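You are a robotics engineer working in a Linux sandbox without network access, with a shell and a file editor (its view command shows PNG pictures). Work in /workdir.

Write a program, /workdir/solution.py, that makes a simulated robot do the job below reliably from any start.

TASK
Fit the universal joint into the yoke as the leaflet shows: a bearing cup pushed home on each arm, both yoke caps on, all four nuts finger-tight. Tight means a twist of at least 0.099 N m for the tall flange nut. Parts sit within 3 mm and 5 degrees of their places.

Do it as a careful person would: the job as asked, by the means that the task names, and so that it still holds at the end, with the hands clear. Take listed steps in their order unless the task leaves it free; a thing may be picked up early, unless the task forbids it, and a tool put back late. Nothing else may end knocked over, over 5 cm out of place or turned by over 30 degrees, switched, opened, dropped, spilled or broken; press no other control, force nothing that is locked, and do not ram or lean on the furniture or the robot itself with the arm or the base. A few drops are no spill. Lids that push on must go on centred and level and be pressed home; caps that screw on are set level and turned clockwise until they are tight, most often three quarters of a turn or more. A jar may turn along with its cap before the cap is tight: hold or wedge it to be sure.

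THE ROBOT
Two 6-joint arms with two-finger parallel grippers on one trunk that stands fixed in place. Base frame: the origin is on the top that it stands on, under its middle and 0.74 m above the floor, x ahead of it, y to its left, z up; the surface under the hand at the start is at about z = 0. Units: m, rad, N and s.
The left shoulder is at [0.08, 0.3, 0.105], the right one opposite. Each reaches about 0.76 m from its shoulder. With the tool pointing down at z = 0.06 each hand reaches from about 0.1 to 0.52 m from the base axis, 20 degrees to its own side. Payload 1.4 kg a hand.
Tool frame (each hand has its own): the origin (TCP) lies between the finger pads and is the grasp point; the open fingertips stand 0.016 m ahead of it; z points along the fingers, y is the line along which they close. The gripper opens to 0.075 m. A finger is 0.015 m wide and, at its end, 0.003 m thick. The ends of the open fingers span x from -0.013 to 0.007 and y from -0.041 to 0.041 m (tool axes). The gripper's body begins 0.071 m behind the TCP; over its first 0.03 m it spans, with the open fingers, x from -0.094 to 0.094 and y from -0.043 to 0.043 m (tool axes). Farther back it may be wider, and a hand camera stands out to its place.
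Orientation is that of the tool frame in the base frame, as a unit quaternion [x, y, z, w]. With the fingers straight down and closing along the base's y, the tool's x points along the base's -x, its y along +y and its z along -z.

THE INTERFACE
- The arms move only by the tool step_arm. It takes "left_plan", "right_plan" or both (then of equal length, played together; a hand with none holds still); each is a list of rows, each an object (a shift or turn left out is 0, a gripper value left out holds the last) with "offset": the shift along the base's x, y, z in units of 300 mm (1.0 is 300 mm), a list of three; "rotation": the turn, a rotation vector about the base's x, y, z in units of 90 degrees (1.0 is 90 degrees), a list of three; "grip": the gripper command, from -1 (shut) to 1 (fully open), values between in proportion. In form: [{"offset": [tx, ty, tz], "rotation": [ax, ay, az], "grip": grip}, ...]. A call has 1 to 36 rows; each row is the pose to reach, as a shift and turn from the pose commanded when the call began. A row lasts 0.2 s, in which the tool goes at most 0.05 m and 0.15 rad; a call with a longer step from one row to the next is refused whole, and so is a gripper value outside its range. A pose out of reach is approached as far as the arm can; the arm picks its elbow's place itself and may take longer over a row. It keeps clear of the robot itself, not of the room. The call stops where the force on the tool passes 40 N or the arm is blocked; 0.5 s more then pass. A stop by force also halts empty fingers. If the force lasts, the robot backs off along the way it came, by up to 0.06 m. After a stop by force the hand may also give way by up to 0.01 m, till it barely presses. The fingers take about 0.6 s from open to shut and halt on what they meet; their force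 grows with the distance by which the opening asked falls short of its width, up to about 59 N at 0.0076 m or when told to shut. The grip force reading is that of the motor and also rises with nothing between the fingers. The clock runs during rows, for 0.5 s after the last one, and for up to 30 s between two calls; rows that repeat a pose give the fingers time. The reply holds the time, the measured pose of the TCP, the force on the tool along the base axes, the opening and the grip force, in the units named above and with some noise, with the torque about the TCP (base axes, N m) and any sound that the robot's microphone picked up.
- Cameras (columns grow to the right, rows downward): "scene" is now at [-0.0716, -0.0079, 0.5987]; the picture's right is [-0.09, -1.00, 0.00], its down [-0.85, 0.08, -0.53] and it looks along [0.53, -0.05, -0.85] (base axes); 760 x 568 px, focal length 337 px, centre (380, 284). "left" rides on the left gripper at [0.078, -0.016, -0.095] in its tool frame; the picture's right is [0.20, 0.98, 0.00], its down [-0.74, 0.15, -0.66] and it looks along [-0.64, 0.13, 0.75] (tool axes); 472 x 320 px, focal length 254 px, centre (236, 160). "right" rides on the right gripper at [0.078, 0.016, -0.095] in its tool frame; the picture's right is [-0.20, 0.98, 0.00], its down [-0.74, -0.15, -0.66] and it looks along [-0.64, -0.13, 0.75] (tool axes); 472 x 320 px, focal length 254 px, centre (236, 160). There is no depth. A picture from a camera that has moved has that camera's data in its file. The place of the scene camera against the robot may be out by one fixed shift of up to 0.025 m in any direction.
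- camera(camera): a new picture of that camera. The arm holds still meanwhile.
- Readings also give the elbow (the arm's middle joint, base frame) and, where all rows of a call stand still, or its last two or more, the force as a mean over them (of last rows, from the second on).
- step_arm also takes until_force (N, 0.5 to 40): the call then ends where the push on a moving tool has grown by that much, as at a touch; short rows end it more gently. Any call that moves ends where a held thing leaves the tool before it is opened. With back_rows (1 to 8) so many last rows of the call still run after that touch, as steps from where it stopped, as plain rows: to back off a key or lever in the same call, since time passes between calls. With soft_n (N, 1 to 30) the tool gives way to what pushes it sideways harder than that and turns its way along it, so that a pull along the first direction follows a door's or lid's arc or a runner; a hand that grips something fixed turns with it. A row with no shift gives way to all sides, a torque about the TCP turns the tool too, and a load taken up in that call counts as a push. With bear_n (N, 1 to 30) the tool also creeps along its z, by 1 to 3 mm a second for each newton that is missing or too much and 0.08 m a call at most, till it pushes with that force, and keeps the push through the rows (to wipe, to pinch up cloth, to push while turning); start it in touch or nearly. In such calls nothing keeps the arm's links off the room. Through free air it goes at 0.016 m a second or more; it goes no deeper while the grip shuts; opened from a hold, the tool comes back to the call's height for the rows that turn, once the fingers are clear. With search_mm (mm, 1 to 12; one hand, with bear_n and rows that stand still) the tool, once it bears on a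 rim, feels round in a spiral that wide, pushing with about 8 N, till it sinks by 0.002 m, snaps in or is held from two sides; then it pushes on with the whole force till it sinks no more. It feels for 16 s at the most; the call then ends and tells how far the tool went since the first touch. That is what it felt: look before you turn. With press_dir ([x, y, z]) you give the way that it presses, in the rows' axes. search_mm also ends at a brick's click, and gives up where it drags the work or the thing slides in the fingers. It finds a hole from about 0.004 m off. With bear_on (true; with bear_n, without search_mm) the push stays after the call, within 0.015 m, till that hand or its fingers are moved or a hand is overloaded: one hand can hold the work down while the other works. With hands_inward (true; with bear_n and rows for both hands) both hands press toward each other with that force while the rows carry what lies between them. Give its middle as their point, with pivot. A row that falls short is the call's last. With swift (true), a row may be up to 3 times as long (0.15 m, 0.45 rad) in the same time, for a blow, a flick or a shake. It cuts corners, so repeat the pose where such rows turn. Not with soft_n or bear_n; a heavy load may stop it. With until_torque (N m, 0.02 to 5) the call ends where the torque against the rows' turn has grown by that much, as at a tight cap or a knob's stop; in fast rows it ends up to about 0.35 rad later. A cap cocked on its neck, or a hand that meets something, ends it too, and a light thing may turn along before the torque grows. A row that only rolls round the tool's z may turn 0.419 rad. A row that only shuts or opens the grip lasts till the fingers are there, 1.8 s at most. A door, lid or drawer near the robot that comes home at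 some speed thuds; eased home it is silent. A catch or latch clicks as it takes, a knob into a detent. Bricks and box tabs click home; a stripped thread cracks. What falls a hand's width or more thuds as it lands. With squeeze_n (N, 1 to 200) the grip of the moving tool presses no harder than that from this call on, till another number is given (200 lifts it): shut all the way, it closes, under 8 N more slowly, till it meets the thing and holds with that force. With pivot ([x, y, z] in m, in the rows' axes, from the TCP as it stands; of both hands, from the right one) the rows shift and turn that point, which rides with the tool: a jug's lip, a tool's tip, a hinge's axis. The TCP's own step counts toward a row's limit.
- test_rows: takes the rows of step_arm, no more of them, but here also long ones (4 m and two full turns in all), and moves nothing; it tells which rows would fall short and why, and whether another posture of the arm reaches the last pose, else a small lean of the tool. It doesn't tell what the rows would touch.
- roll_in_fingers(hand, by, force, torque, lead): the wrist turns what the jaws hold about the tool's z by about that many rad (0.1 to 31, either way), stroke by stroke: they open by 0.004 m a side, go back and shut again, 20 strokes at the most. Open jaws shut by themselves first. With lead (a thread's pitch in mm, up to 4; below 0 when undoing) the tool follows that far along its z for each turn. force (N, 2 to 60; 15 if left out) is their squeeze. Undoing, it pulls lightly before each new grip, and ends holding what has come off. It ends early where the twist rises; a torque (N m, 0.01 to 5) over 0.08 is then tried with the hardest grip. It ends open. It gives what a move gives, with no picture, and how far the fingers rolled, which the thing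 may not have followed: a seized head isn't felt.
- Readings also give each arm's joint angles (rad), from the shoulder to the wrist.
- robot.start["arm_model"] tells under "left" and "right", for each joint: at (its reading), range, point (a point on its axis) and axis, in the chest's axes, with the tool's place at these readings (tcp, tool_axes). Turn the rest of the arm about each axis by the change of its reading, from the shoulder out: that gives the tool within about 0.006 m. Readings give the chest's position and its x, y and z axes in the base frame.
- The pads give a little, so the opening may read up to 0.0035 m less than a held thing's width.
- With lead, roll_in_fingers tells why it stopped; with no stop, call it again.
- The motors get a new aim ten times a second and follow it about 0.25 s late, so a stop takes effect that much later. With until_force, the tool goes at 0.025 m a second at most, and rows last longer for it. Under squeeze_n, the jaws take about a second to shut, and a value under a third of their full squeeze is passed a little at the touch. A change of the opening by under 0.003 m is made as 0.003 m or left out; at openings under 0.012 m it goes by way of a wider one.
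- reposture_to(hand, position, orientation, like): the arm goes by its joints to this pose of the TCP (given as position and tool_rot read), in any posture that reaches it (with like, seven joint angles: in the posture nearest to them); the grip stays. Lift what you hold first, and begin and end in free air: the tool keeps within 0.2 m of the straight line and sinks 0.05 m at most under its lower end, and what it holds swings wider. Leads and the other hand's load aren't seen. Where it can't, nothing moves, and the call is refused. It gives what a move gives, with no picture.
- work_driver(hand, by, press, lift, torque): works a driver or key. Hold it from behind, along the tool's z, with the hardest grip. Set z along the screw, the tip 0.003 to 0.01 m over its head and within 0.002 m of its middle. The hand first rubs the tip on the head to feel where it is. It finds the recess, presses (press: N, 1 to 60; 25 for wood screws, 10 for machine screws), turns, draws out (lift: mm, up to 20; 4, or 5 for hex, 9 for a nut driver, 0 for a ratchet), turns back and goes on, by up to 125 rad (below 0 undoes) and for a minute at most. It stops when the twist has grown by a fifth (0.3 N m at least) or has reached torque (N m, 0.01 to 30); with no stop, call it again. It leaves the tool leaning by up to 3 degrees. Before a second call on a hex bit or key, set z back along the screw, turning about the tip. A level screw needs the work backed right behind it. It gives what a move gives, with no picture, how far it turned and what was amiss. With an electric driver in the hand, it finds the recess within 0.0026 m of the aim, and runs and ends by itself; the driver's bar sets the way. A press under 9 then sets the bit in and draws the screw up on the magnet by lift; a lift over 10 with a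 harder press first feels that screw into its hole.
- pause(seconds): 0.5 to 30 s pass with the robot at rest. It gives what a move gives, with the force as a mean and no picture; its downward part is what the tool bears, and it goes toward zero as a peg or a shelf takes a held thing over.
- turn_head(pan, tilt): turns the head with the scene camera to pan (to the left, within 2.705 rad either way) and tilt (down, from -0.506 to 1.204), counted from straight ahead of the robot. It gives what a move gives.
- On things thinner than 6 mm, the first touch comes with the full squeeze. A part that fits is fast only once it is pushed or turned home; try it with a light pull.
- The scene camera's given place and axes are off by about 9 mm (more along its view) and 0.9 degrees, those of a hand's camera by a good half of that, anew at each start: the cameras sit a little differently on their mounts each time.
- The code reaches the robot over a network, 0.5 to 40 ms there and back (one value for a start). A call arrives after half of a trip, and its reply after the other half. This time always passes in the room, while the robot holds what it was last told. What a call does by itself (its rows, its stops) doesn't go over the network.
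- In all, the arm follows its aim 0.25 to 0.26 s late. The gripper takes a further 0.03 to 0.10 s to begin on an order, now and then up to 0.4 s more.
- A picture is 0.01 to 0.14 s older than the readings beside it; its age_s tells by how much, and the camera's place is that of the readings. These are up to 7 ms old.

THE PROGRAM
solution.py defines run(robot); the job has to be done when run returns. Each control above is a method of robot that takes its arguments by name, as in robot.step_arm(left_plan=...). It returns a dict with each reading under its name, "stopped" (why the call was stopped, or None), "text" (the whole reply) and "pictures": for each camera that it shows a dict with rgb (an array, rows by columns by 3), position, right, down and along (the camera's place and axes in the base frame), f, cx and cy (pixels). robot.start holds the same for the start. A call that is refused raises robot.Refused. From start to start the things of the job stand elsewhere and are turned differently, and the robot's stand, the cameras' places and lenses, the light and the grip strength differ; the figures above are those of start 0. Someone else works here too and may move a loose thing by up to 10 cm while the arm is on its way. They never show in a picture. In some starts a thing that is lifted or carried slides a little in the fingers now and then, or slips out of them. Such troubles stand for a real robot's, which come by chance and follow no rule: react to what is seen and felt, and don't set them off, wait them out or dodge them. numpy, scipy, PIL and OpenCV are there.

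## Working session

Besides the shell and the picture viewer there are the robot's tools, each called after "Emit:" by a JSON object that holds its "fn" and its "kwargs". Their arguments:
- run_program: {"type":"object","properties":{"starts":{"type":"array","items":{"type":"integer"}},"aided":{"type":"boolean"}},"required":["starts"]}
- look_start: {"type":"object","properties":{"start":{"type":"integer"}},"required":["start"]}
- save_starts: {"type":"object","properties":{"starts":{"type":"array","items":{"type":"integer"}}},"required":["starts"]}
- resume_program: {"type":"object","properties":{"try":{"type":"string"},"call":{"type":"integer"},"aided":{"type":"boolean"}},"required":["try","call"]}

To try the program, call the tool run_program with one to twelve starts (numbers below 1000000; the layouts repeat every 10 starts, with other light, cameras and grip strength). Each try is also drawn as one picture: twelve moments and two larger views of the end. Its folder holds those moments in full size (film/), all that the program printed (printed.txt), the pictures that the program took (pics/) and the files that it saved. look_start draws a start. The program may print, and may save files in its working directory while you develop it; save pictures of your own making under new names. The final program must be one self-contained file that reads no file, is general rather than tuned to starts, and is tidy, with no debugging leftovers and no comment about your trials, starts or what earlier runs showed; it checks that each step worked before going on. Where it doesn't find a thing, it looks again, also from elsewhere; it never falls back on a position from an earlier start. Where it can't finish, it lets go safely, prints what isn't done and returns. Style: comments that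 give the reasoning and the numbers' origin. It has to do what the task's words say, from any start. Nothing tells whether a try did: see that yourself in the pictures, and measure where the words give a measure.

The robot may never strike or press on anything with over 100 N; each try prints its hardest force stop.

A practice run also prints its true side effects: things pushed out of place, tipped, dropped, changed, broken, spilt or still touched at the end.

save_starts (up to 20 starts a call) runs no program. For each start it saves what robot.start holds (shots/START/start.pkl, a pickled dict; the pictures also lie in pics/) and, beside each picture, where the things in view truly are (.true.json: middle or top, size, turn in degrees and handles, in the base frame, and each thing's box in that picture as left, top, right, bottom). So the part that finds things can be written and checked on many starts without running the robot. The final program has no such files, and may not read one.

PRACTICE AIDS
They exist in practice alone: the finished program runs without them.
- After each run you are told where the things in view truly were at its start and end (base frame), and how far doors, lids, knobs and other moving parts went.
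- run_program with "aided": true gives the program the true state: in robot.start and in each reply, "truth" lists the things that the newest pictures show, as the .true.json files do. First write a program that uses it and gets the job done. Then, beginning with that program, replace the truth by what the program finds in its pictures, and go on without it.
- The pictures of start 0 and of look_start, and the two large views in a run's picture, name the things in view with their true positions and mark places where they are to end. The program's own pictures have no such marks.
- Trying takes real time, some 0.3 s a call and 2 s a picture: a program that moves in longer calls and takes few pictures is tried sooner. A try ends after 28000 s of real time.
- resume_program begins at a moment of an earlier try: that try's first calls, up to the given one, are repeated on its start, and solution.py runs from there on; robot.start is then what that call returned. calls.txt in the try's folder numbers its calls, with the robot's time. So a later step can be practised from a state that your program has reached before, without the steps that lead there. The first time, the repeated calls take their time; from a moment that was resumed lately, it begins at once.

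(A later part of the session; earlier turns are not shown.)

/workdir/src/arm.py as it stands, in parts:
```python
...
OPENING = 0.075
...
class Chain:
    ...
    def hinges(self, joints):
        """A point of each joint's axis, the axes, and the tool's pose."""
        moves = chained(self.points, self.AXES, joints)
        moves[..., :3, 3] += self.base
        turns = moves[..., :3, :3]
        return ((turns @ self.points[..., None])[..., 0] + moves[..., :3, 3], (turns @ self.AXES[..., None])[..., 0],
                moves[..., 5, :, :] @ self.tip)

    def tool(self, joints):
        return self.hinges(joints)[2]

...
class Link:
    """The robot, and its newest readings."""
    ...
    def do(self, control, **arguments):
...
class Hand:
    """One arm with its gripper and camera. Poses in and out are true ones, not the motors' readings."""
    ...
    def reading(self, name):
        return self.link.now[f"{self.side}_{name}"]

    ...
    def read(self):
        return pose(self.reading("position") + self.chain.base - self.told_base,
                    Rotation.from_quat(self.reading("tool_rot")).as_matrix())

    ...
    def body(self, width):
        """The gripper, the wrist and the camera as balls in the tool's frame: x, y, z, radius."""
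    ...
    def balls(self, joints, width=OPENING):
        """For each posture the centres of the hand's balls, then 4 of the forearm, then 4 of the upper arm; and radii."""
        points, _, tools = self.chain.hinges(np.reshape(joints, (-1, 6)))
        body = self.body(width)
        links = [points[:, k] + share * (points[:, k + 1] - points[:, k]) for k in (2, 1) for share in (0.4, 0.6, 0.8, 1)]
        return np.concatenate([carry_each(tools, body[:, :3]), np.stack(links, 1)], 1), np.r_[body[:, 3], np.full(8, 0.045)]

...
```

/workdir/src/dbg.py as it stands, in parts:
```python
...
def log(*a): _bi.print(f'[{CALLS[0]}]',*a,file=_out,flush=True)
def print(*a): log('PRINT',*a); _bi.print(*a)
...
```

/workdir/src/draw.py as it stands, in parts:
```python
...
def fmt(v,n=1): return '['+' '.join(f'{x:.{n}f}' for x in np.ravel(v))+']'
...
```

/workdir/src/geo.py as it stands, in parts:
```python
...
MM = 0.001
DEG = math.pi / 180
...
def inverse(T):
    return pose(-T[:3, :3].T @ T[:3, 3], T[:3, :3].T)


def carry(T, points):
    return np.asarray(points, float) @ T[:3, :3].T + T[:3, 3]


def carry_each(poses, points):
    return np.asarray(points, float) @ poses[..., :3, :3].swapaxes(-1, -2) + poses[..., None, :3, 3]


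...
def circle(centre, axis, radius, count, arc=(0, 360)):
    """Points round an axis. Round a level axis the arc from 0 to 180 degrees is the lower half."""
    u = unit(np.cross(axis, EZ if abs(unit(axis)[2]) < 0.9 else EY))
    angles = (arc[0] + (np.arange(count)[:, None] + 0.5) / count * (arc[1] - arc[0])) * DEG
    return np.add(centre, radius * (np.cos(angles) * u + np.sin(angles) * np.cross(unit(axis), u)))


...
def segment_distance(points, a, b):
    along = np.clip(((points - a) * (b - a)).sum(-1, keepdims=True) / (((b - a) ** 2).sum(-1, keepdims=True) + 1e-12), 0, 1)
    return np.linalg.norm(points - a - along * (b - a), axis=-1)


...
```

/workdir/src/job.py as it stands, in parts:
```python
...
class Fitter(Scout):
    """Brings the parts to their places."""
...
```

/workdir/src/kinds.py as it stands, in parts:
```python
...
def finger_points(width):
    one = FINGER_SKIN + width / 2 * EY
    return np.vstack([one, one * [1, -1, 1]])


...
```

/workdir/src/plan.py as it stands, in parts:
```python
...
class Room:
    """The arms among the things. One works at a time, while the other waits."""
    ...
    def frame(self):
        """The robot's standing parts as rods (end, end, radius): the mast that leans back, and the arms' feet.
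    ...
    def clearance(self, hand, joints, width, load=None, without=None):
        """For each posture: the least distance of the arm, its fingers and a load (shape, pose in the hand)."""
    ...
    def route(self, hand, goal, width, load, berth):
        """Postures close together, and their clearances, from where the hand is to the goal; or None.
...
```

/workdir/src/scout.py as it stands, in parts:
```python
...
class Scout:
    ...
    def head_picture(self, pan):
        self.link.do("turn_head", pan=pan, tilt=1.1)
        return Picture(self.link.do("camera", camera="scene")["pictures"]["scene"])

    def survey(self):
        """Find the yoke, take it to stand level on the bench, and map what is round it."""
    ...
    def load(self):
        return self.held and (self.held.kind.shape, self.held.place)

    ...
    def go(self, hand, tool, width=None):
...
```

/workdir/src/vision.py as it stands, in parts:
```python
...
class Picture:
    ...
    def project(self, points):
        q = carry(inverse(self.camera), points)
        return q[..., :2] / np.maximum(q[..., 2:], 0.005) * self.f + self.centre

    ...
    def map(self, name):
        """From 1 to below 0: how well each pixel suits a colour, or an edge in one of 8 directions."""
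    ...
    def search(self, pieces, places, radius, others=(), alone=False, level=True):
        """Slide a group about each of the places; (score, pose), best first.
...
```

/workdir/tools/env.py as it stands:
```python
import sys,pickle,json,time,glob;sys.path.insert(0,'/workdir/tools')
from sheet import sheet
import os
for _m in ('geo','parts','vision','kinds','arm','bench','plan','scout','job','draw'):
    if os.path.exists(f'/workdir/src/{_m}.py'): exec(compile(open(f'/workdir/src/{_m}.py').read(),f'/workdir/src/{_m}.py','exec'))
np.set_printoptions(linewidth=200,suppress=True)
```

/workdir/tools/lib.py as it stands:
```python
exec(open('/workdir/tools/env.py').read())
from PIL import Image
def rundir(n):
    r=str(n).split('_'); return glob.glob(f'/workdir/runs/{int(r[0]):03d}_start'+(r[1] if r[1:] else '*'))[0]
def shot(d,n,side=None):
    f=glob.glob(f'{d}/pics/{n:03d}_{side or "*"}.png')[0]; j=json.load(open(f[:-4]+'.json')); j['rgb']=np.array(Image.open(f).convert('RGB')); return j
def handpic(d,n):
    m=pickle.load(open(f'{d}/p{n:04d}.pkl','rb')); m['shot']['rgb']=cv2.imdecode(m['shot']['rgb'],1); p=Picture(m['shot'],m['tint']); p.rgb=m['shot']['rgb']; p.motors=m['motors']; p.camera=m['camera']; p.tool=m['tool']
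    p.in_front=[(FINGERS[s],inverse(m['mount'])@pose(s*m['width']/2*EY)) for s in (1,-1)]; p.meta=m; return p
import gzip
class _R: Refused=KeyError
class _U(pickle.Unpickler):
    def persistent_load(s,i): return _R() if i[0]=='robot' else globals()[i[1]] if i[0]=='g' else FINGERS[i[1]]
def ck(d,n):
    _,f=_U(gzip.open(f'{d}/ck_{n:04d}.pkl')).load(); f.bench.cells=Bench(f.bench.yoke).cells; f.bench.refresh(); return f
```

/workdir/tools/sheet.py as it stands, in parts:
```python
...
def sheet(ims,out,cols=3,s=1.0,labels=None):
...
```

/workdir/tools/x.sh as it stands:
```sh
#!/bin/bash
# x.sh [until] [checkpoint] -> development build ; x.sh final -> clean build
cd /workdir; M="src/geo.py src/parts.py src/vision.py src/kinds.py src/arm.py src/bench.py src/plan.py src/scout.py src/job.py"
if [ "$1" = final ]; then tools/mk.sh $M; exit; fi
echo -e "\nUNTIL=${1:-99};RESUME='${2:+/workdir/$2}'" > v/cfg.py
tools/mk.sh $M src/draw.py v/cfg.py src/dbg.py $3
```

View /workdir/v/a.png

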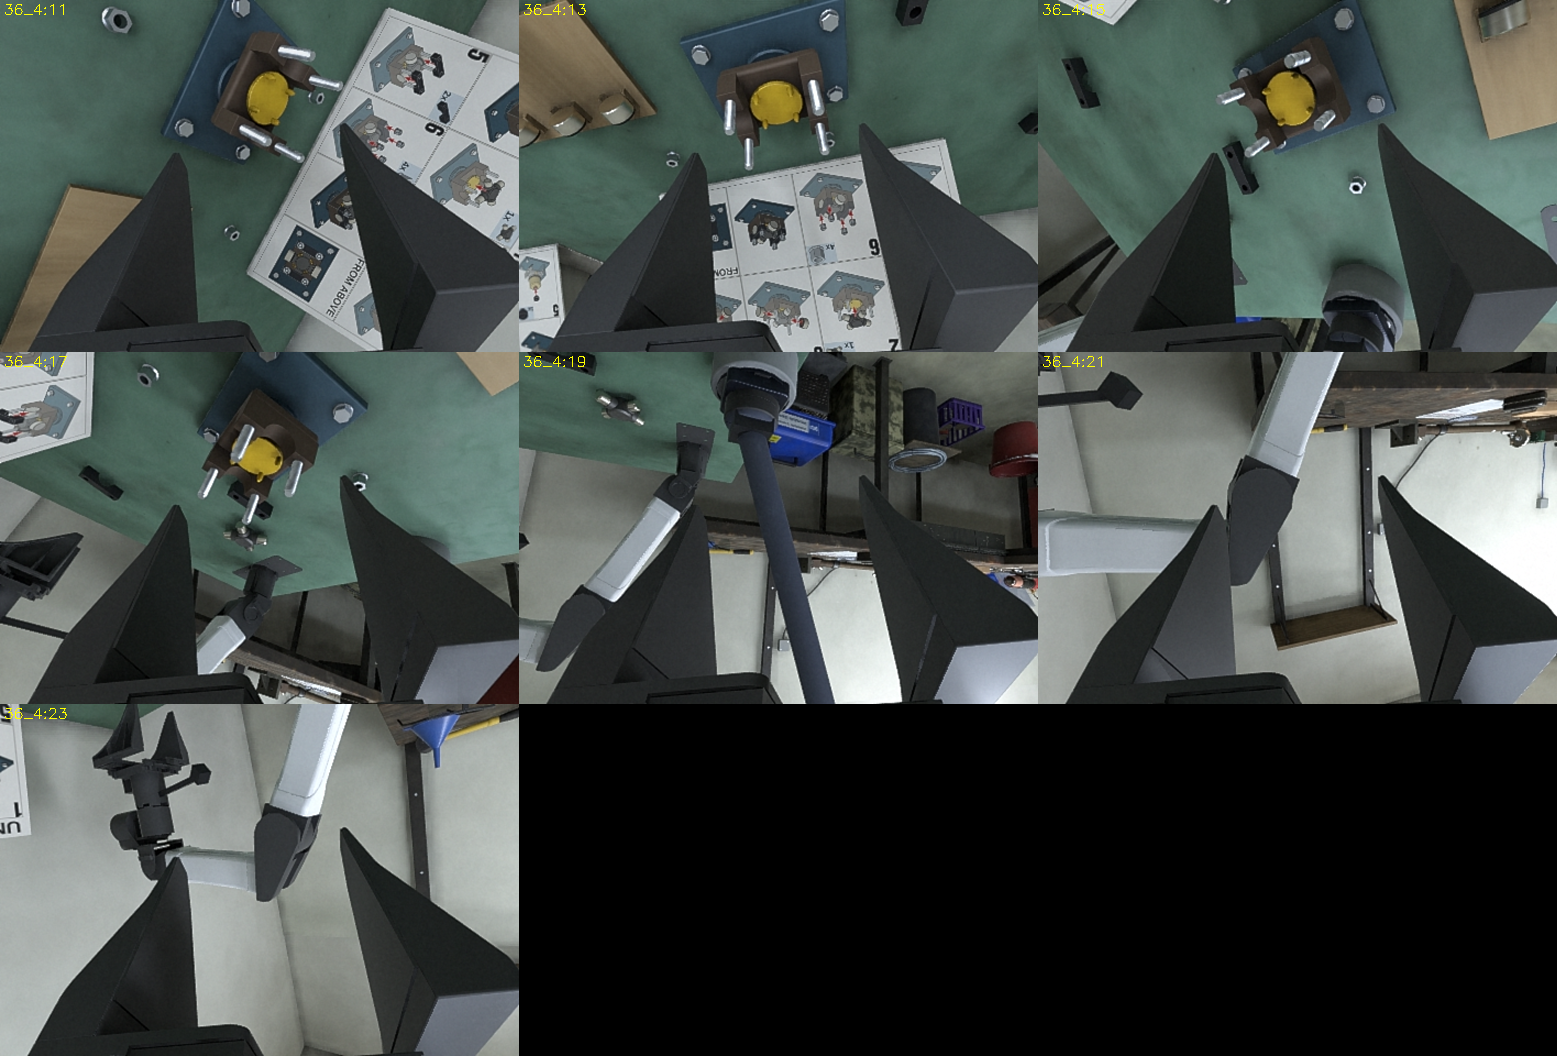

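```bash
cd /workdir; cat > tools/t42.py <<'E'
exec(open('/workdir/tools/lib.py').read())
d=rundir('36_4'); O=pickle.load(open(d+'/own.pkl','rb'))
st=pickle.load(open('shots/4/start.pkl','rb'))
class R: pass
r=R(); r.start=st; L=Link(r); H=[Hand(L,'right'),Hand(L,'left')]
for h,c,m in zip(H,O['chains'],O['mounts']): h.chain.__dict__.update(c); h.mount=m
room=Room(H,None); ims=[]
for n in (19,21,23):
    p=handpic(d,n); im=cv2.resize(p.rgb,None,fx=2,fy=2)
    (c,),rad=H[1].balls(O['stand'][1]); pts=H[1].chain.hinges(O['stand'][1])[0]
    for cc,rr in list(zip(c,rad))+[(x,0.003) for x in pts]+[(x,rr) for a,b,rr in room.frame()[:2] for x in np.linspace(a,b,3)]+[(np.array([0.002-0.12*z,0.012,z]),0.003) for z in np.arange(0,0.61,0.05)]:
        q=carry(inverse(p.camera),cc)
        if q[2]>0.05: cv2.circle(im,tuple((p.project(cc)*2).astype(int)),int(2*rr*p.f/q[2]),(255,0,255),1)
    ims.append(im[::-1,::-1].copy())
sheet(ims,'v/a.png',2)
print(H[1].chain.points, H[1].chain.tip)
E
python3 tools/t42.py
```

```text
[[ 0.          0.          0.0642    ]
 [ 0.02000024 -0.          0.1051    ]
 [ 0.02002393 -0.          0.36911572]
 [-0.03994561  0.          0.61408418]
 [-0.0400029   0.          0.68805459]
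 [-0.0400029   0.          0.68805459]] [[ 1.          0.          0.          0.00408685]
 [ 0.          1.          0.         -0.        ]
 [ 0.          0.          1.          0.85439518]
 [ 0.          0.          0.          1.        ]]
```

View /workdir/v/a.png

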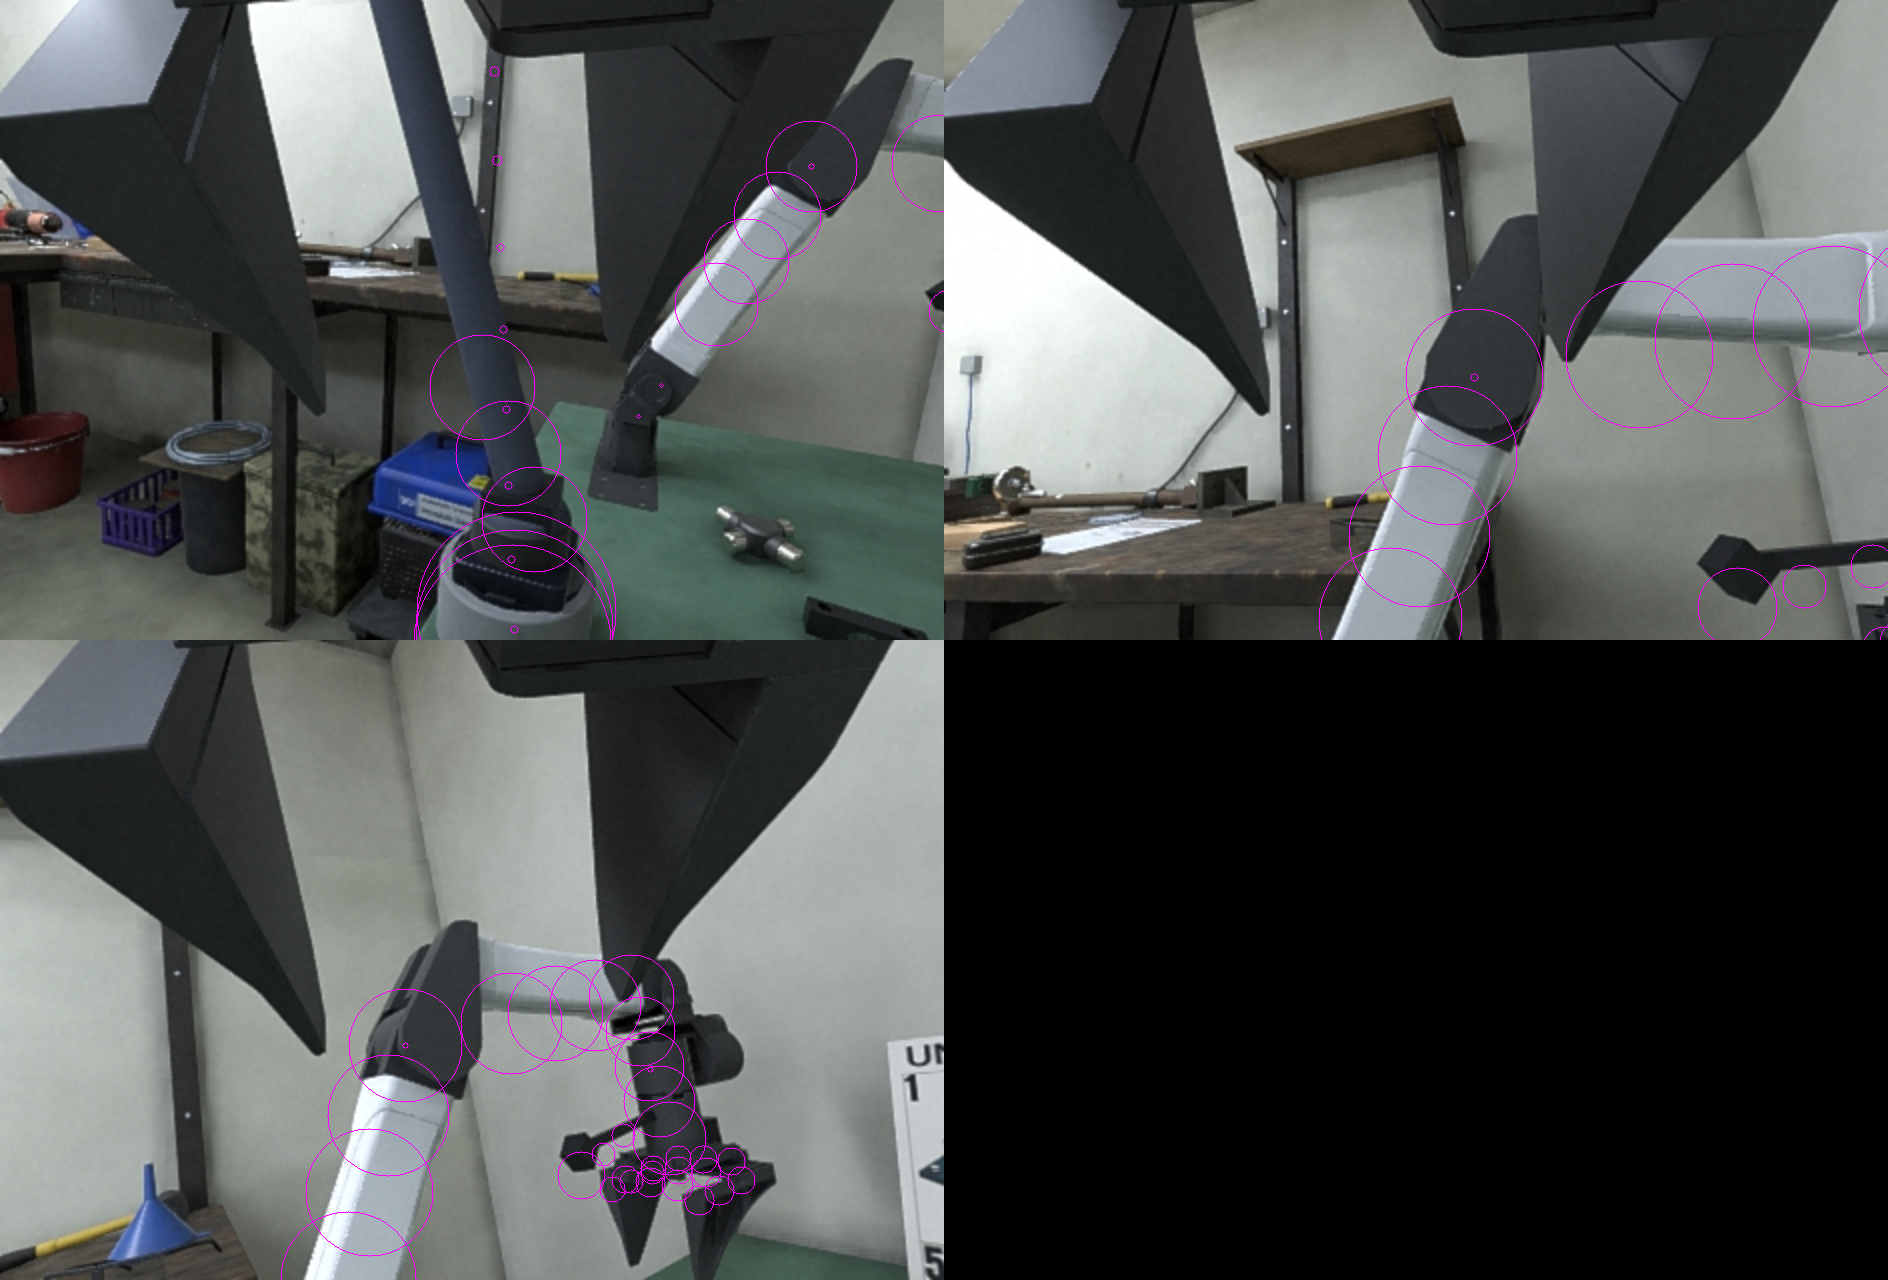

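```bash
cd /workdir; cat > tools/t43.py <<'E'
exec(open('/workdir/tools/lib.py').read())
import re
class R: pass
data=[]
def balls(h,q):
    q=np.reshape(q,(-1,6)); points,axes,tools=h.chain.hinges(q); body=h.body(OPENING)
    fore=points[:,3]-points[:,2]; corner=points[:,2]+0.17*fore-0.2*np.cross(axes[:,2],fore)
    ex=[points[:,4]-0.045*axes[:,4]]+[corner+s*(points[:,3]-corner) for s in (0,.25,.5,.75,1)]
    sk=finger_points(OPENING)[::5]
    return np.concatenate([carry_each(tools,sk),carry_each(tools,body[:,:3]),np.stack(ex,1)],1),np.r_[np.zeros(len(sk)),body[:,3],0.034,np.full(5,0.04)]
for run,s in (('36_4',4),('32_4',4),('32_9',9)):
    O=pickle.load(open(rundir(run)+'/own.pkl','rb')); r=R(); r.start=pickle.load(open(f'shots/{s}/start.pkl','rb')); L=Link(r); H={'right':Hand(L,'right'),'left':Hand(L,'left')}
    for h,m in zip(H.values(),O['mounts']): h.mount=h.told_mount
    for row in O['rows']:
        h=H[row['side']]; m=re.search(r'\(row (\d+): ([^;]*);',row['text'])
        k=int(m[1])-1 if m else 36; hit=bool(m) and "robot's body" in m[2]
        if k<2: continue
        c,rad=balls(h,row['motors'][max(0,k-12):k+1]); data.append((run,row['side'],hit,c,rad,row['motors'][min(k,35)]))
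pickle.dump(data,open('v/own.pkl','wb'))
room=Room(list(H.values()),None)
for run in ('36_4','32_4','32_9'):
    res=[]
    for rn,side,hit,c,rad,q in data:
        if rn==run and hit:
            D=np.array([segment_distance(c[-1],a,b)-r-rad for a,b,r in room.frame()]); i,j=np.unravel_index(D.argmin(),D.shape); res.append((D.min()*1e3,i,j-len(rad),*(c[-1,j]*1e3)))
    res=np.array(sorted(res)); print(run,len(res),np.percentile(res[:,0],[5,25,50,75,95]).round(0))
    if run=='36_4': print(res[::5].round(0))
E
python3 tools/t43.py
```

```text
36_4 260 [-42. -17. -11.  -6.   6.]
[[ -73.    2.  -15.  -96.  -24.  215.]
 [ -56.    2.  -15.  -79.  -30.  236.]
 [ -45.    2.   -2.  -36.    1.  382.]
 [ -42.    2.   -3.  -34.   28.  314.]
 [ -36.    2.  -19.  -88.  -62.  203.]
 [ -30.    2.   -7.  -44.   31.  314.]
 [ -28.    2.   -7.  -63.  -62.  258.]
 [ -25.    2.   -7.  -34.  -22.  248.]
 [ -22.    2.  -67.  -54.   35.  123.]
 [ -21.    1.   -7.   27.   -4.  112.]
 [ -20.    2.   -7.  -34.  -42.  171.]
 [ -19.    1.   -7.   26.   -2.  120.]
 [ -18.    1.  -67.   -2.   -8.  128.]
 [ -17.    2.  -19.  -63.  -70.  185.]
 [ -17.    0.  -26.   58.    3.   40.]
 [ -16.    0.  -67.   44.  -19.   30.]
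 [ -15.    1.   -7.  -19.  -30.  181.]
 [ -15.    0.  -67.   48.   15.   26.]
 [ -14.    1.   -7.   -9.   -9.  191.]
 [ -14.    1.  -10.    5.  -22.  194.]
 [ -13.    1.  -44.   25.    5.   89.]
 [ -13.    1.  -42.   27.    3.   82.]
 [ -13.    1.  -47.   24.   10.   89.]
 [ -12.    0.  -47.   26.   30.   52.]
 [ -12.    1.  -18.    3.    7.  163.]
 [ -12.    2.   -7.  -20.  -23.  214.]
 [ -11.    2.  -19.  -29.   27.  262.]
 [ -11.    0.  -44.    8.  -48.   41.]
 [ -11.    2.   -7.  -17.   13.  222.]
 [ -10.    3.  -59.   88. -205.   28.]
 [ -10.    0.  -36.   16.   27.   61.]
 [  -9.    1.  -67.   26.  -11.   91.]
 [  -9.    3.   -7.   23. -223.   75.]
 [  -9.    1.  -47.   29.    3.   92.]
 [  -8.    1.  -18.   42.    4.   96.]
 [  -8.    0.  -44.   34.   28.   53.]
 [  -7.    1.  -44.    4.  -12.  137.]
 [  -7.    0.  -46.   30.  -35.   53.]
 [  -6.    2.  -10.    1.  -12.  311.]
 [  -6.    1.   -7.    3.    8.  191.]
 [  -5.    1.  -44.   31.  -15.   78.]
 [  -5.    0.  -66.   21.   47.   49.]
 [  -4.    1.  -15.  -17.   42.  111.]
 [  -3.    1.  -27.    1.   -0.  188.]
 [  -2.    1.  -28.   27.    6.  140.]
 [   0.    2.  -18.  -17.  -32.  205.]
 [   2.    1.  -18.   25.  -42.   99.]
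 [   3.    1.  -26.   55.   15.   86.]
 [   5.    1.  -19.   22.  -10.  162.]
 [   6.    2.  -28.   -9.  -22.  244.]
 [   8.    2.  -19.  -11.   37.  219.]
 [  11.    1.   -6.    8.   60.  191.]]
32_4 240 [-19. -10.  -3.   8.  20.]
32_9 252 [-16. -10.  -4.   7.  14.]
```

```bash
cd /workdir; cat > v/e1.py <<'E'
def run(robot):
  try:
    f=Fitter(robot); f.survey(); h=f.hands[1]
    for pan in (0,1.5,-1.5): log(pan,f.head_picture(pan).told[:3,3])
    f.head_picture(0.5)
    q=np.array([-60,-0.8,125.6,74.3,-0.9,9.0])*DEG
    f.go(h,h.chain.tool(q),0.03)
    for a in (-75,-82,-86,-89,-92,-94,-96,-98):
        q[0]=a*DEG; e=h.run([q]*4); log(a,e,fmt(h.motors/DEG),h.reading('ft_force'),h.reading('elbow'))
        if e: break
    cv2.imwrite('s1.png',f.link.do("camera", camera="scene")["pictures"]["scene"]['rgb'][:,:,::-1])
    q[0]=-60*DEG; h.run([q]*2)
  except Exception: print(_tb.format_exc())
E
tools/x.sh 99 "" v/e1.py
```

```text
(no output)
```

Emit:
{"fn": "run_program", "kwargs": {"starts": [13], "aided": true}}

```text
start 13: the program ran to its end; ended at 19 s after 13 calls; force stops 0; side effects: none; picture: runs/037_start13/film.png
truly, at the start (base frame, m): new joint spider middle [0.191, -0.35, 0.012], turned 131.0 degrees; bearing cup middle [0.369, -0.311, 0.022], turned -46.0 degrees; bearing cup middle [0.408, -0.351, 0.022], turned -46.0 degrees; bearing cup middle [0.447, -0.391, 0.022], turned -46.0 degrees; bearing cup middle [0.486, -0.431, 0.022], turned -46.0 degrees; yoke cap middle [0.312, -0.079, 0.01], turned -154.0 degrees; yoke cap middle [0.034, 0.156, 0.01], turned -102.0 degrees; tall flange nut middle [0.216, -0.048, 0.007], turned -128.0 degrees; tall flange nut middle [0.397, -0.172, 0.007], turned 83.0 degrees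; tall flange nut middle [0.546, -0.309, 0.007], turned -164.0 degrees; joint parts board middle [0.405, -0.394, 0.008], turned -46.0 degrees; scrap tray middle [0.555, -0.52, 0.015], turned -45.0 degrees; universal joint leaflet middle [0.484, 0.036, 0.133], turned -39.0 degrees; brown float middle [0.682, -0.576, 0.01], turned -45.0 degrees; new float middle [0.619, -0.64, 0.01], turned -45.0 degrees
truly, at the end (base frame, m): new joint spider middle [0.191, -0.35, 0.012], turned 131.0 degrees; bearing cup middle [0.369, -0.311, 0.022], turned -46.0 degrees; bearing cup middle [0.408, -0.351, 0.022], turned -46.0 degrees; bearing cup middle [0.447, -0.391, 0.022], turned -46.0 degrees; bearing cup middle [0.486, -0.431, 0.022], turned -46.0 degrees; yoke cap middle [0.312, -0.079, 0.01], turned -154.0 degrees; yoke cap middle [0.034, 0.156, 0.01], turned -102.0 degrees; tall flange nut middle [0.216, -0.048, 0.007], turned -128.0 degrees; tall flange nut middle [0.397, -0.172, 0.007], turned 83.0 degrees; tall flange nut middle [0.546, -0.309, 0.007], turned -164.0 degrees; joint parts board middle [0.405, -0.394, 0.008], turned -46.0 degrees; scrap tray middle [0.555, -0.52, 0.015], turned -45.0 degrees; new float middle [0.619, -0.64, 0.01], turned -45.0 degrees; universal joint leaflet middle [0.484, 0.036, 0.133], turned -39.0 degrees
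Traceback (most recent call last):
  File "solution.py", line 2451, in run
    f.go(h,h.chain.tool(q),0.03)
    ~~~~^^^^^^^^^^^^^^^^^^^^^^^^
  File "solution.py", line 1688, in go
    self.room.travel(hand, joints, width, self.load())
    ~~~~~~~~~~~~~~~~^^^^^^^^^^^^^^^^^^^^^^^^^^^^^^^^^^
  File "solution.py", line 2394, in new
    try: r=old(self,*a,**k)
           ~~~^^^^^^^^^^^^^
  File "solution.py", line 1461, in travel
    joints, clear = self.way(hand, goal, hand.width, None)
                    ~~~~~~~~^^^^^^^^^^^^^^^^^^^^^^^^^^^^^^
  File "solution.py", line 1439, in way
    raise Trouble("there is no clear way")
<run_path>.Trouble: there is no clear way
```

```bash
cd /workdir; cut -c1-250 runs/037_start13/log.txt | grep -v " fit"
```

```text
[0] > survey t=0.0 real=1
[5] < survey [243.0 -177.0 0.0 0.0 0.0 -45.1] leaflet [497.7 45.5 0.0 0.0 0.0 -40.0]
[7] 0 [-7.960e-02  1.000e-04  5.916e-01]
[9] 1.5 [-0.1541  0.0803  0.5916]
[11] -1.5 [-0.1542 -0.08    0.5915]
[13] > park t=18.9 real=25
[13] PRINT Traceback (most recent call last):
  File "solution.py", line 2451, in run
    f.go(h,h.chain.tool(q),0.03)
    ~~~~^^^^^^^^^^^^^^^^^^^^^^^^
  File "solution.py", line 1688, in go
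    self.room.travel(hand, joints, width, self.load())
    ~~~~~~~~~~~~~~~~^^^^^^^^^^^^^^^^^^^^^^^^^^^^^^^^^^
  File "solution.py", line 2394, in new
    try: r=old(self,*a,**k)
           ~~~^^^^^^^^^^^^^
  File "solution.py", line 1461, in travel
    joints, clear = self.way(hand, goal, hand.width, None)
                    ~~~~~~~~^^^^^^^^^^^^^^^^^^^^^^^^^^^^^^
  File "solution.py", line 1439, in way
    raise Trouble("there is no clear way")
<run_path>.Trouble: there is no clear way
```

View /workdir/runs/037_start13/s1.png

```text
The path /workdir/runs/037_start13/s1.png does not exist. Please provide a valid path.
```

```bash
cd /workdir; cat > tools/t44.py <<'E'
exec(open('/workdir/tools/lib.py').read())
d=rundir('35_13'); f=ck(d,5); h=f.hands[1]; room=f.room
q=np.array([-60,-0.8,125.6,74.3,-0.9,9.0])*DEG
print(fmt(h.joints/DEG),room.clearance(h,[h.joints,q],OPENING))
path=np.linspace(h.joints,q,12); print((room.clearance(h,path,OPENING)*1e3).round())
for b in (0.04,0.02,0.01,0.005):
    t=time.time(); r=room.route(h,q,OPENING,None,b); print(b,r and (len(r[0]),r[1].min()),time.time()-t)
E
python3 tools/t44.py; grep -h "no clear way" -B6 runs/035*/log.txt | grep -v " fit" | cut -c1-220
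```

```text
[-10.2 -9.6 73.8 87.2 2.4 -10.4] [0.00159999 0.00420473]
[ 2.  5.  8. 11.  3.  6. 14. 20. 26. 27. 16.  4.]
0.04 None 4.064027786254883
0.02 None 3.9226138591766357
0.01 (49, np.float64(0.0015999916195869462)) 0.2242717742919922
0.005 (48, np.float64(0.0015999916195869462)) 0.21734213829040527
[719] < take_in 
[719]    find nut [204.3 -109.0 0.0] -> nut[136.2 -133.3 9.3 70.2 -38.2 -23.6] truth [2 1 -2] y134.0 t90 (4.3s) 
[719]    pick nut[136.2 -133.3 9.3 70.2 -38.2 -23.6] truth [2 1 -2] y134.0 t90 -> Choice(7.1 left w=0.015 short=None grasp[0.0 13.0 0.2 76.6 76.6 -64.3]) (0.5s) 
[719] > park t=1251.7 real=1481
[721]    travel ->  (2.4s) right miss[3.2 -0.6 0.8 -0.2 0.6 0.3] q=[-21 26 72 83 -1 -4] at[351.5 -411.1 126.1 -26.3 -176.9 -1.5] w=75.1 g=0.1 F=[-0.6, 0.8, 0.1] M=[-0.03, 0.04, 0.11]
[722]    open_to 0.0290 ->  (0.0s) at[278.8 312.4 293.3 -0.7 151.8 -0.1] w=29.2 g=0.0 F=[0.0, 0.3, -0.3] M=[-0.03, 0.01, 0.04]
[722] PRINT Working on the third nut: there is no clear way.
--
[925] > take_in  [133.8 -131.5 8.0] t=1765.1 real=2140
[925]    identify  [135.5 -132.8 8.0] ->  (3.3s) 
[925] < take_in 
[925] > visit [363.7 -282.5 8.0] t=1765.1 real=2143
[925] PRINT Working on the fourth nut: there is no clear way.
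--
[261]    watch ->  (0.3s) held[1.4 -0.0 -0.6 0.0 2.1 -0.0] off seat[-25.3 -5.0 -1.1] truth [-1 1 -2] y46.0 t87
[261]    pick cup[76.0 -88.0 13.5 0.0 0.0 180.0] truth [211 -125 50] y46.0 t87 -> Choice(2.5 right w=0.027 short=None grasp[-8.0 0.0 12.6 180.0 0.0 0.0]) (0.4s) 
[261]    put -> Choice(5.3 right w=None short=None  place[76.0 -88.0 13.5 0.0 0.0 180.0]) (3.1s) 
[261] > put_down Choice(5.3 right w=None short=None  place[76.0 -88.0 13.5 0.0 0.0 180.0]) t=404.2 real=447
[261] PRINT Working on the cup of the first saddle: there is no clear way.
--
[262]    watch ->  (0.3s) held[0.9 -0.0 -0.0 0.0 2.1 -0.0] off seat[-25.7 -5.0 -1.8] truth [0 2 -2] y46.0 t87
[262]    pick cup[76.0 -88.0 13.5 0.0 0.0 180.0] truth [212 -125 50] y46.0 t87 -> Choice(2.5 right w=0.027 short=None grasp[-5.8 0.0 13.0 179.3 -0.0 -15.7]) (0.4s) 
[262]    pick cup[-20.0 -136.0 13.5 -0.0 -0.0 -150.0] truth [308 -77 50] y46.0 t87 -> Choice(2.2 right w=0.027 short=None grasp[-5.8 0.0 13.0 179.3 -0.0 -15.7]) (0.3s) 
[262]    put -> Choice(5.9 right w=None short=None  place[-20.0 -136.0 13.5 -5.3 19.6 -148.9]) (3.6s) 
[262] > put_down Choice(5.9 right w=None short=None  place[-20.0 -136.0 13.5 -5.3 19.6 -148.9]) t=404.2 real=480
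[262] PRINT Working on the cup of the first saddle: there is no clear way.
--
[372] PRINT Working on the cup of the second saddle: a straight move is out of reach.
[372] > pick t=658.4 real=783
[372]    find cup [219.8 -153.5 0.0] -> cup[194.8 -133.2 18.5 6.3 89.8 -6.3] truth [1 0 0] y-71.0 t0 (0.0s) 
[372]    pick cup[194.8 -133.2 18.5 6.3 89.8 -6.3] truth [1 0 0] y-71.0 t0 -> Choice(4.2 left w=0.027 short=None grasp[-14.9 -0.0 -6.0 90.0 0.0 155.9]) (1.7s) 
[372] > calibrate left t=658.4 real=785
[372] > park t=658.4 real=785
[372] PRINT Working on the cup of the second saddle: there is no clear way.
```

```bash
cd /workdir; sed -i 's/    for pan in (0,1.5,-1.5).*//; s/    f.go(h,h.chain.tool(q),0.03)/    f.room.follow(h,*f.room.route(h,q,OPENING,None,0.01)); h.open_to(0.03)/' v/e1.py; tools/x.sh 99 "" v/e1.py
```

```text
(no output)
```

Emit:
{"fn": "run_program", "kwargs": {"starts": [13], "aided": true}}

```text
start 13: the program ran to its end; ended at 33 s after 19 calls; force stops 0; side effects: none; picture: runs/038_start13/film.png
truly, at the start (base frame, m): new joint spider middle [0.191, -0.35, 0.012], turned 131.0 degrees; bearing cup middle [0.369, -0.311, 0.022], turned -46.0 degrees; bearing cup middle [0.408, -0.351, 0.022], turned -46.0 degrees; bearing cup middle [0.447, -0.391, 0.022], turned -46.0 degrees; bearing cup middle [0.486, -0.431, 0.022], turned -46.0 degrees; yoke cap middle [0.312, -0.079, 0.01], turned -154.0 degrees; yoke cap middle [0.034, 0.156, 0.01], turned -102.0 degrees; tall flange nut middle [0.216, -0.048, 0.007], turned -128.0 degrees; tall flange nut middle [0.397, -0.172, 0.007], turned 83.0 degrees; tall flange nut middle [0.546, -0.309, 0.007], turned -164.0 degrees; joint parts board middle [0.405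, -0.394, 0.008], turned -46.0 degrees; scrap tray middle [0.555, -0.52, 0.015], turned -45.0 degrees; universal joint leaflet middle [0.484, 0.036, 0.133], turned -39.0 degrees; brown float middle [0.682, -0.576, 0.01], turned -45.0 degrees; new float middle [0.619, -0.64, 0.01], turned -45.0 degrees
truly, at the end (base frame, m): new joint spider middle [0.191, -0.35, 0.012], turned 131.0 degrees; bearing cup middle [0.369, -0.311, 0.022], turned -46.0 degrees; bearing cup middle [0.408, -0.351, 0.022], turned -46.0 degrees; bearing cup middle [0.447, -0.391, 0.022], turned -46.0 degrees; bearing cup middle [0.486, -0.431, 0.022], turned -46.0 degrees; yoke cap middle [0.312, -0.079, 0.01], turned -154.0 degrees; yoke cap middle [0.034, 0.156, 0.01], turned -102.0 degrees; tall flange nut middle [0.216, -0.048, 0.007], turned -128.0 degrees; tall flange nut middle [0.397, -0.172, 0.007], turned 83.0 degrees; tall flange nut middle [0.546, -0.309, 0.007], turned -164.0 degrees; joint parts board middle [0.405, -0.394, 0.008], turned -46.0 degrees; scrap tray middle [0.555, -0.52, 0.015], turned -45.0 degrees; new float middle [0.619, -0.64, 0.01], turned -45.0 degrees; universal joint leaflet middle [0.484, 0.036, 0.133], turned -39.0 degrees
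```

```bash
cd /workdir; cut -c1-250 runs/038_start13/log.txt | grep -v " fit"
```

```text
[0] > survey t=0.0 real=0
[5] < survey [243.0 -177.0 0.0 0.0 0.0 -45.1] leaflet [497.7 45.5 0.0 0.0 0.0 -40.0]
[9]    open_to 0.0300 ->  (0.0s) at[134.5 190.4 65.8 -92.4 -133.9 -13.2] w=30.0 g=0.1 F=[2.7, -2.6, 0.5] M=[0.03, 0.06, -0.02]
[10] -75 None [-74.9 -1.1 125.8 74.3 -0.9 9.2] [-0.6, 3.0, -0.3] [0.0639, 0.2848, 0.3689]
[11] -82 None [-82.1 -0.7 125.6 74.3 -1.0 8.9] [0.8, 2.8, -0.5] [0.062, 0.2832, 0.3692]
[12] -86 None [-85.9 -0.5 125.4 74.4 -0.9 9.0] [-0.4, 2.4, -0.4] [0.0608, 0.2832, 0.3691]
[13] -89 None [-88.7 -0.8 125.6 74.3 -0.8 9.1] [0.9, -2.6, 0.4] [0.06, 0.284, 0.3689]
[14] -92 None [-92.2 -0.8 125.6 74.2 -0.8 9.1] [0.7, 3.2, -1.1] [0.0591, 0.2839, 0.369]
[15] -94 None [-94.0 -0.9 125.6 74.3 -0.9 9.1] [1.2, 1.9, 0.0] [0.0591, 0.2839, 0.369]
[16] -96 None [-96.0 -0.6 125.5 74.2 -0.9 8.7] [0.7, 2.9, -0.8] [0.0578, 0.2832, 0.3689]
[17]     step_arm None ['the left forearm leant on something, up to 15 N']
[17] -98 None [-96.4 -0.9 125.7 74.1 -0.9 8.7] [8.9, -2.8, -1.8] [0.0579, 0.2842, 0.369]
[19]     step_arm None ['the left forearm leant on something, up to 13 N']
```

View /workdir/runs/038_start13/s1.png

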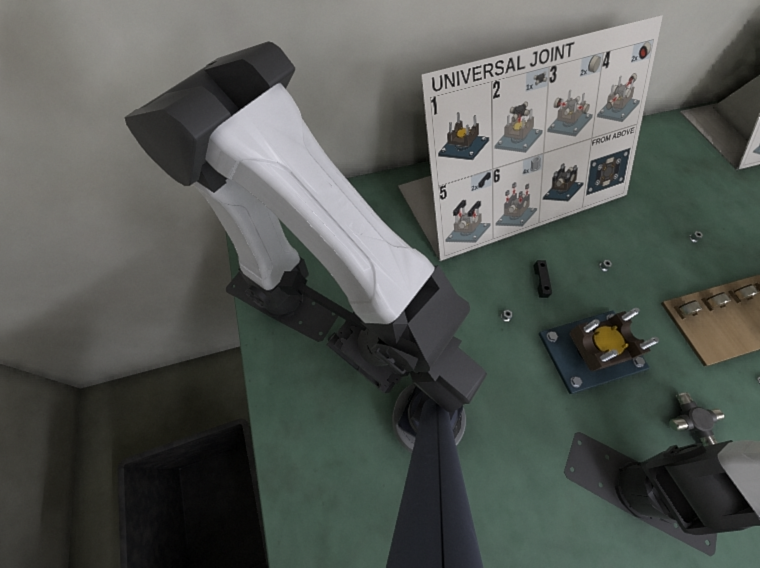

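```bash
cd /workdir; cat > tools/t45.py <<'E'
exec(open('/workdir/tools/lib.py').read())
import re
class R: pass
Q={'right':[], 'left':[]}; 
for run,s in (('36_4',4),('32_4',4),('32_9',9)):
    O=pickle.load(open(rundir(run)+'/own.pkl','rb')); r=R(); r.start=pickle.load(open(f'shots/{s}/start.pkl','rb')); L=Link(r); H={'right':Hand(L,'right'),'left':Hand(L,'left')}
    for h in H.values(): h.mount=h.told_mount
    for row in O['rows']:
        m=re.search(r'\(row (\d+): ([^;]*);',row['text'])
        k=int(m[1])-1 if m else 36; hit=bool(m) and "robot's body" in m[2]
        if k<3: continue
        for j in range(max(0,k-6),min(k+hit,36)): Q[row['side']].append((row['motors'][j],j==k))
P=[];HIT=[];SH=[];EL=[];AX=[];PT=[];BASE=[]
for side,h in H.items():
    q=np.array([a for a,b in Q[side]]); points,axes,tools=h.chain.hinges(q); body=h.body(OPENING); sk=finger_points(OPENING)[::5]
    P.append(np.concatenate([carry_each(tools,sk),carry_each(tools,body[:,:3])],1)); HIT+=[b for a,b in Q[side]]; AX.append(axes); PT.append(points); BASE.append(np.tile(h.chain.base,(len(q),1)))
P,AX,PT,BASE=map(np.concatenate,(P,AX,PT,BASE)); HIT=np.array(HIT); RAD=np.r_[np.zeros(len(sk)),body[:,3]]
names='m1 r1 m2 r2 rf footR footZ knX knZ0 knR mx mz mR'.split(); x0=np.array([40,36,60,34,40,61,15,6,82,29,0,105,20.])
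def dist(x):
    m1,r1,m2,r2,rf,footR,footZ,knX,knZ0,knR,mx,mz,mR=x*MM
    fore=PT[:,3]-PT[:,2]; corner=PT[:,2]+0.17*fore-0.2*np.cross(AX[:,2],fore)
    ex=[PT[:,4]-m1*AX[:,4],PT[:,4]-m2*AX[:,4]]+[corner+s*(PT[:,3]-corner) for s in (.5,.75,1)]
    pts=np.concatenate([P,np.stack(ex,1)],1); rad=np.r_[RAD,r1,r2,rf,rf,rf]
    rods=[((0,0,-.01),(0,0,footZ),footR),((knX,0,.04),(knX,0,knZ0),knR),((mx,0,mz),(-.16,0,.56),mR),
          (BASE[:,None]+(.006,-.076,.042),BASE[:,None]+(.006,.076,.042),.038),(BASE[:,None]+(0,0,.06),BASE[:,None]+(0,0,.105),.045)]
    D=np.array([segment_distance(pts,np.array(a),np.array(b))-r-rad for a,b,r in rods])
    n=len(RAD); own=np.minimum(segment_distance(P,PT[:,1,None],PT[:,1,None])-0.048,segment_distance(P,PT[:,1,None],PT[:,2,None])-0.033)-RAD
    return D,np.minimum(D.min((0,2)),own.min(1))
def res(x):
    d=dist(x)[1]/MM; return np.r_[np.where(HIT,np.maximum(d,0)*3+np.minimum(d+4,0)*0.3,np.minimum(d,0)*0.5),(x-x0)/2]
r=least_squares(res,x0,loss='soft_l1',f_scale=5,diff_step=0.01,max_nfev=25); x=r.x
print(dict(zip(names,x.round(0)))); D,d=dist(x); print('hit',np.percentile(d[HIT]*1e3,[1,5,25,50,75,95,99]).round(0),'free',np.percentile(d[~HIT]*1e3,[1,5,25,50]).round(0))
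for i in np.flatnonzero(HIT&(d>0.009))[:40]:
    a,b=np.unravel_index(D[:,i].argmin(),D[:,i].shape); print(round(d[i]*1e3),round(D[a,i,b]*1e3),a,b-D.shape[2],fmt(PT[i,4]*1e3,0),fmt(P[i,0]*1e3,0))
E
python3 tools/t45.py
```

```text
{'m1': np.float64(39.0), 'r1': np.float64(34.0), 'm2': np.float64(100.0), 'r2': np.float64(19.0), 'rf': np.float64(76.0), 'footR': np.float64(60.0), 'footZ': np.float64(29.0), 'knX': np.float64(-13.0), 'knZ0': np.float64(79.0), 'knR': np.float64(53.0), 'mx': np.float64(3.0), 'mz': np.float64(104.0), 'mR': np.float64(21.0)}
hit [-33. -19. -11.  -7.  -2.  11.  61.] free [-14.  -6.   4.  14.]
15 18 3 -65 [134 -113 188] [134 -253 54]
11 11 3 -45 [202 -134 201] [128 -151 23]
16 16 1 -65 [40 -137 270] [22 -64 92]
15 15 2 -3 [34 137 213] [58 182 27]
40 61 4 -14 [183 -435 244] [248 -367 75]
16 27 3 -17 [5 -422 180] [-84 -304 55]
16 35 4 -6 [53 -503 211] [107 -468 28]
61 61 2 -3 [101 150 210] [104 216 28]
112 112 2 -3 [182 178 172] [244 233 -2]
31 31 1 -6 [95 107 190] [30 184 24]
11 26 4 -17 [122 -323 266] [86 -461 135]
31 48 4 -18 [182 -360 185] [279 -235 75]
39 39 2 -3 [81 147 187] [140 223 20]
22 22 1 -6 [63 128 235] [82 196 55]
75 75 2 -3 [109 160 244] [77 201 58]
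33 33 2 -3 [57 150 214] [82 192 27]
45 45 2 -3 [69 161 211] [98 185 21]
55 55 1 -6 [89 164 243] [15 191 67]
10 29 4 -6 [38 -509 211] [53 -445 29]
36 36 1 -6 [119 103 187] [46 183 27]
42 42 1 -6 [83 139 215] [77 173 24]
10 10 0 -6 [61 98 173] [9 137 -9]
12 12 2 -18 [23 115 264] [137 21 140]
30 30 1 -6 [80 -151 228] [147 -159 47]
67 67 2 -3 [108 -159 237] [158 -226 62]
9 9 2 -27 [49 60 321] [97 39 134]
47 47 2 -3 [81 -124 212] [61 -150 22]
69 69 2 -3 [104 -166 235] [109 -161 42]
30 30 2 -3 [47 -143 239] [77 -185 53]
37 37 0 -6 [105 -132 203] [64 -171 18]
11 25 4 -6 [7 378 280] [-49 294 115]
64 64 2 -2 [110 -124 217] [97 -222 50]
20 33 2 -4 [23 151 264] [7 139 71]
76 76 2 -3 [111 -170 228] [98 -212 39]
20 26 3 -6 [-31 441 200] [-33 349 30]
21 21 2 -4 [3 152 241] [-4 121 50]
18 18 0 -13 [86 -64 185] [40 -115 4]
61 61 0 -6 [139 -161 182] [187 -182 -4]
57 57 2 -2 [105 -102 216] [80 -205 54]
10 10 2 -3 [8 -178 237] [71 -180 55]
```

```bash
cd /workdir; python3 - <<'E'
s=open('tools/t45.py').read()
s=s.replace("(BASE[:,None]+(0,0,.06),BASE[:,None]+(0,0,.105),.045)]","(BASE[:,None]+(0,0,.06),BASE[:,None]+(0,0,.105),.045),(BASE[:,None]*[1,-1,1]+(.006,-.076,.042),BASE[:,None]*[1,-1,1]+(.006,.076,.042),.038),(BASE[:,None]*[1,-1,1]+(0,0,.06),BASE[:,None]*[1,-1,1]+(0,0,.105),.045)]")
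s=s.replace("np.minimum(d,0)*0.5)","np.minimum(d,0)*0.7)").replace("np.maximum(d,0)*3","np.maximum(d,0)*2").replace("loss='soft_l1',f_scale=5","loss='cauchy',f_scale=8")
open('tools/t45.py','w').write(s)
E
python3 tools/t45.py
```

```text
{'m1': np.float64(38.0), 'r1': np.float64(27.0), 'm2': np.float64(86.0), 'r2': np.float64(25.0), 'rf': np.float64(41.0), 'footR': np.float64(55.0), 'footZ': np.float64(30.0), 'knX': np.float64(-4.0), 'knZ0': np.float64(83.0), 'knR': np.float64(40.0), 'mx': np.float64(-0.0), 'mz': np.float64(104.0), 'mR': np.float64(18.0)}
hit [-16. -13.  -8.  -5.  -1.   9.  16.] free [-6. -2.  7. 17.]
13 13 2 -25 [39 -70 291] [88 -17 112]
15 18 3 -65 [134 -113 188] [134 -253 54]
11 11 1 -17 [98 -70 203] [4 -126 42]
11 11 3 -45 [202 -134 201] [128 -151 23]
22 22 2 -46 [40 -137 270] [22 -64 92]
13 13 2 -17 [63 50 334] [35 10 147]
13 13 2 -17 [94 3 251] [67 -44 65]
40 61 4 -14 [183 -435 244] [248 -367 75]
16 27 3 -17 [5 -422 180] [-84 -304 55]
16 35 4 -6 [53 -503 211] [107 -468 28]
13 13 1 -17 [81 -21 237] [47 -110 69]
11 26 4 -17 [122 -323 266] [86 -461 135]
13 13 0 -25 [99 -30 169] [48 -153 28]
31 48 4 -18 [182 -360 185] [279 -235 75]
11 11 1 -17 [40 -54 245] [38 -111 60]
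14 14 0 -25 [61 53 179] [168 -7 30]
10 29 4 -6 [38 -509 211] [53 -445 29]
9 9 2 -17 [57 -1 267] [76 -75 90]
11 11 1 -25 [34 77 223] [130 51 57]
16 16 2 -18 [23 115 264] [137 21 140]
13 13 2 -27 [92 -1 243] [125 -46 58]
10 10 2 -27 [33 44 265] [149 -65 156]
10 10 2 -18 [51 7 276] [119 -103 133]
14 14 2 -27 [49 60 321] [97 39 134]
10 10 1 -18 [56 74 219] [87 155 46]
11 25 4 -6 [7 378 280] [-49 294 115]
12 12 1 -27 [64 47 233] [94 133 62]
20 37 3 -43 [23 151 264] [7 139 71]
14 14 2 -4 [-6 136 242] [-14 133 48]
20 26 3 -6 [-31 441 200] [-33 349 30]
10 10 2 -27 [25 83 282] [85 96 99]
11 11 0 -27 [115 -45 138] [193 77 9]
25 31 3 -43 [3 152 241] [-4 121 50]
10 10 2 -27 [45 -7 271] [152 -16 110]
12 12 2 -27 [27 78 256] [95 113 78]
14 14 2 -27 [34 91 250] [18 148 66]
```

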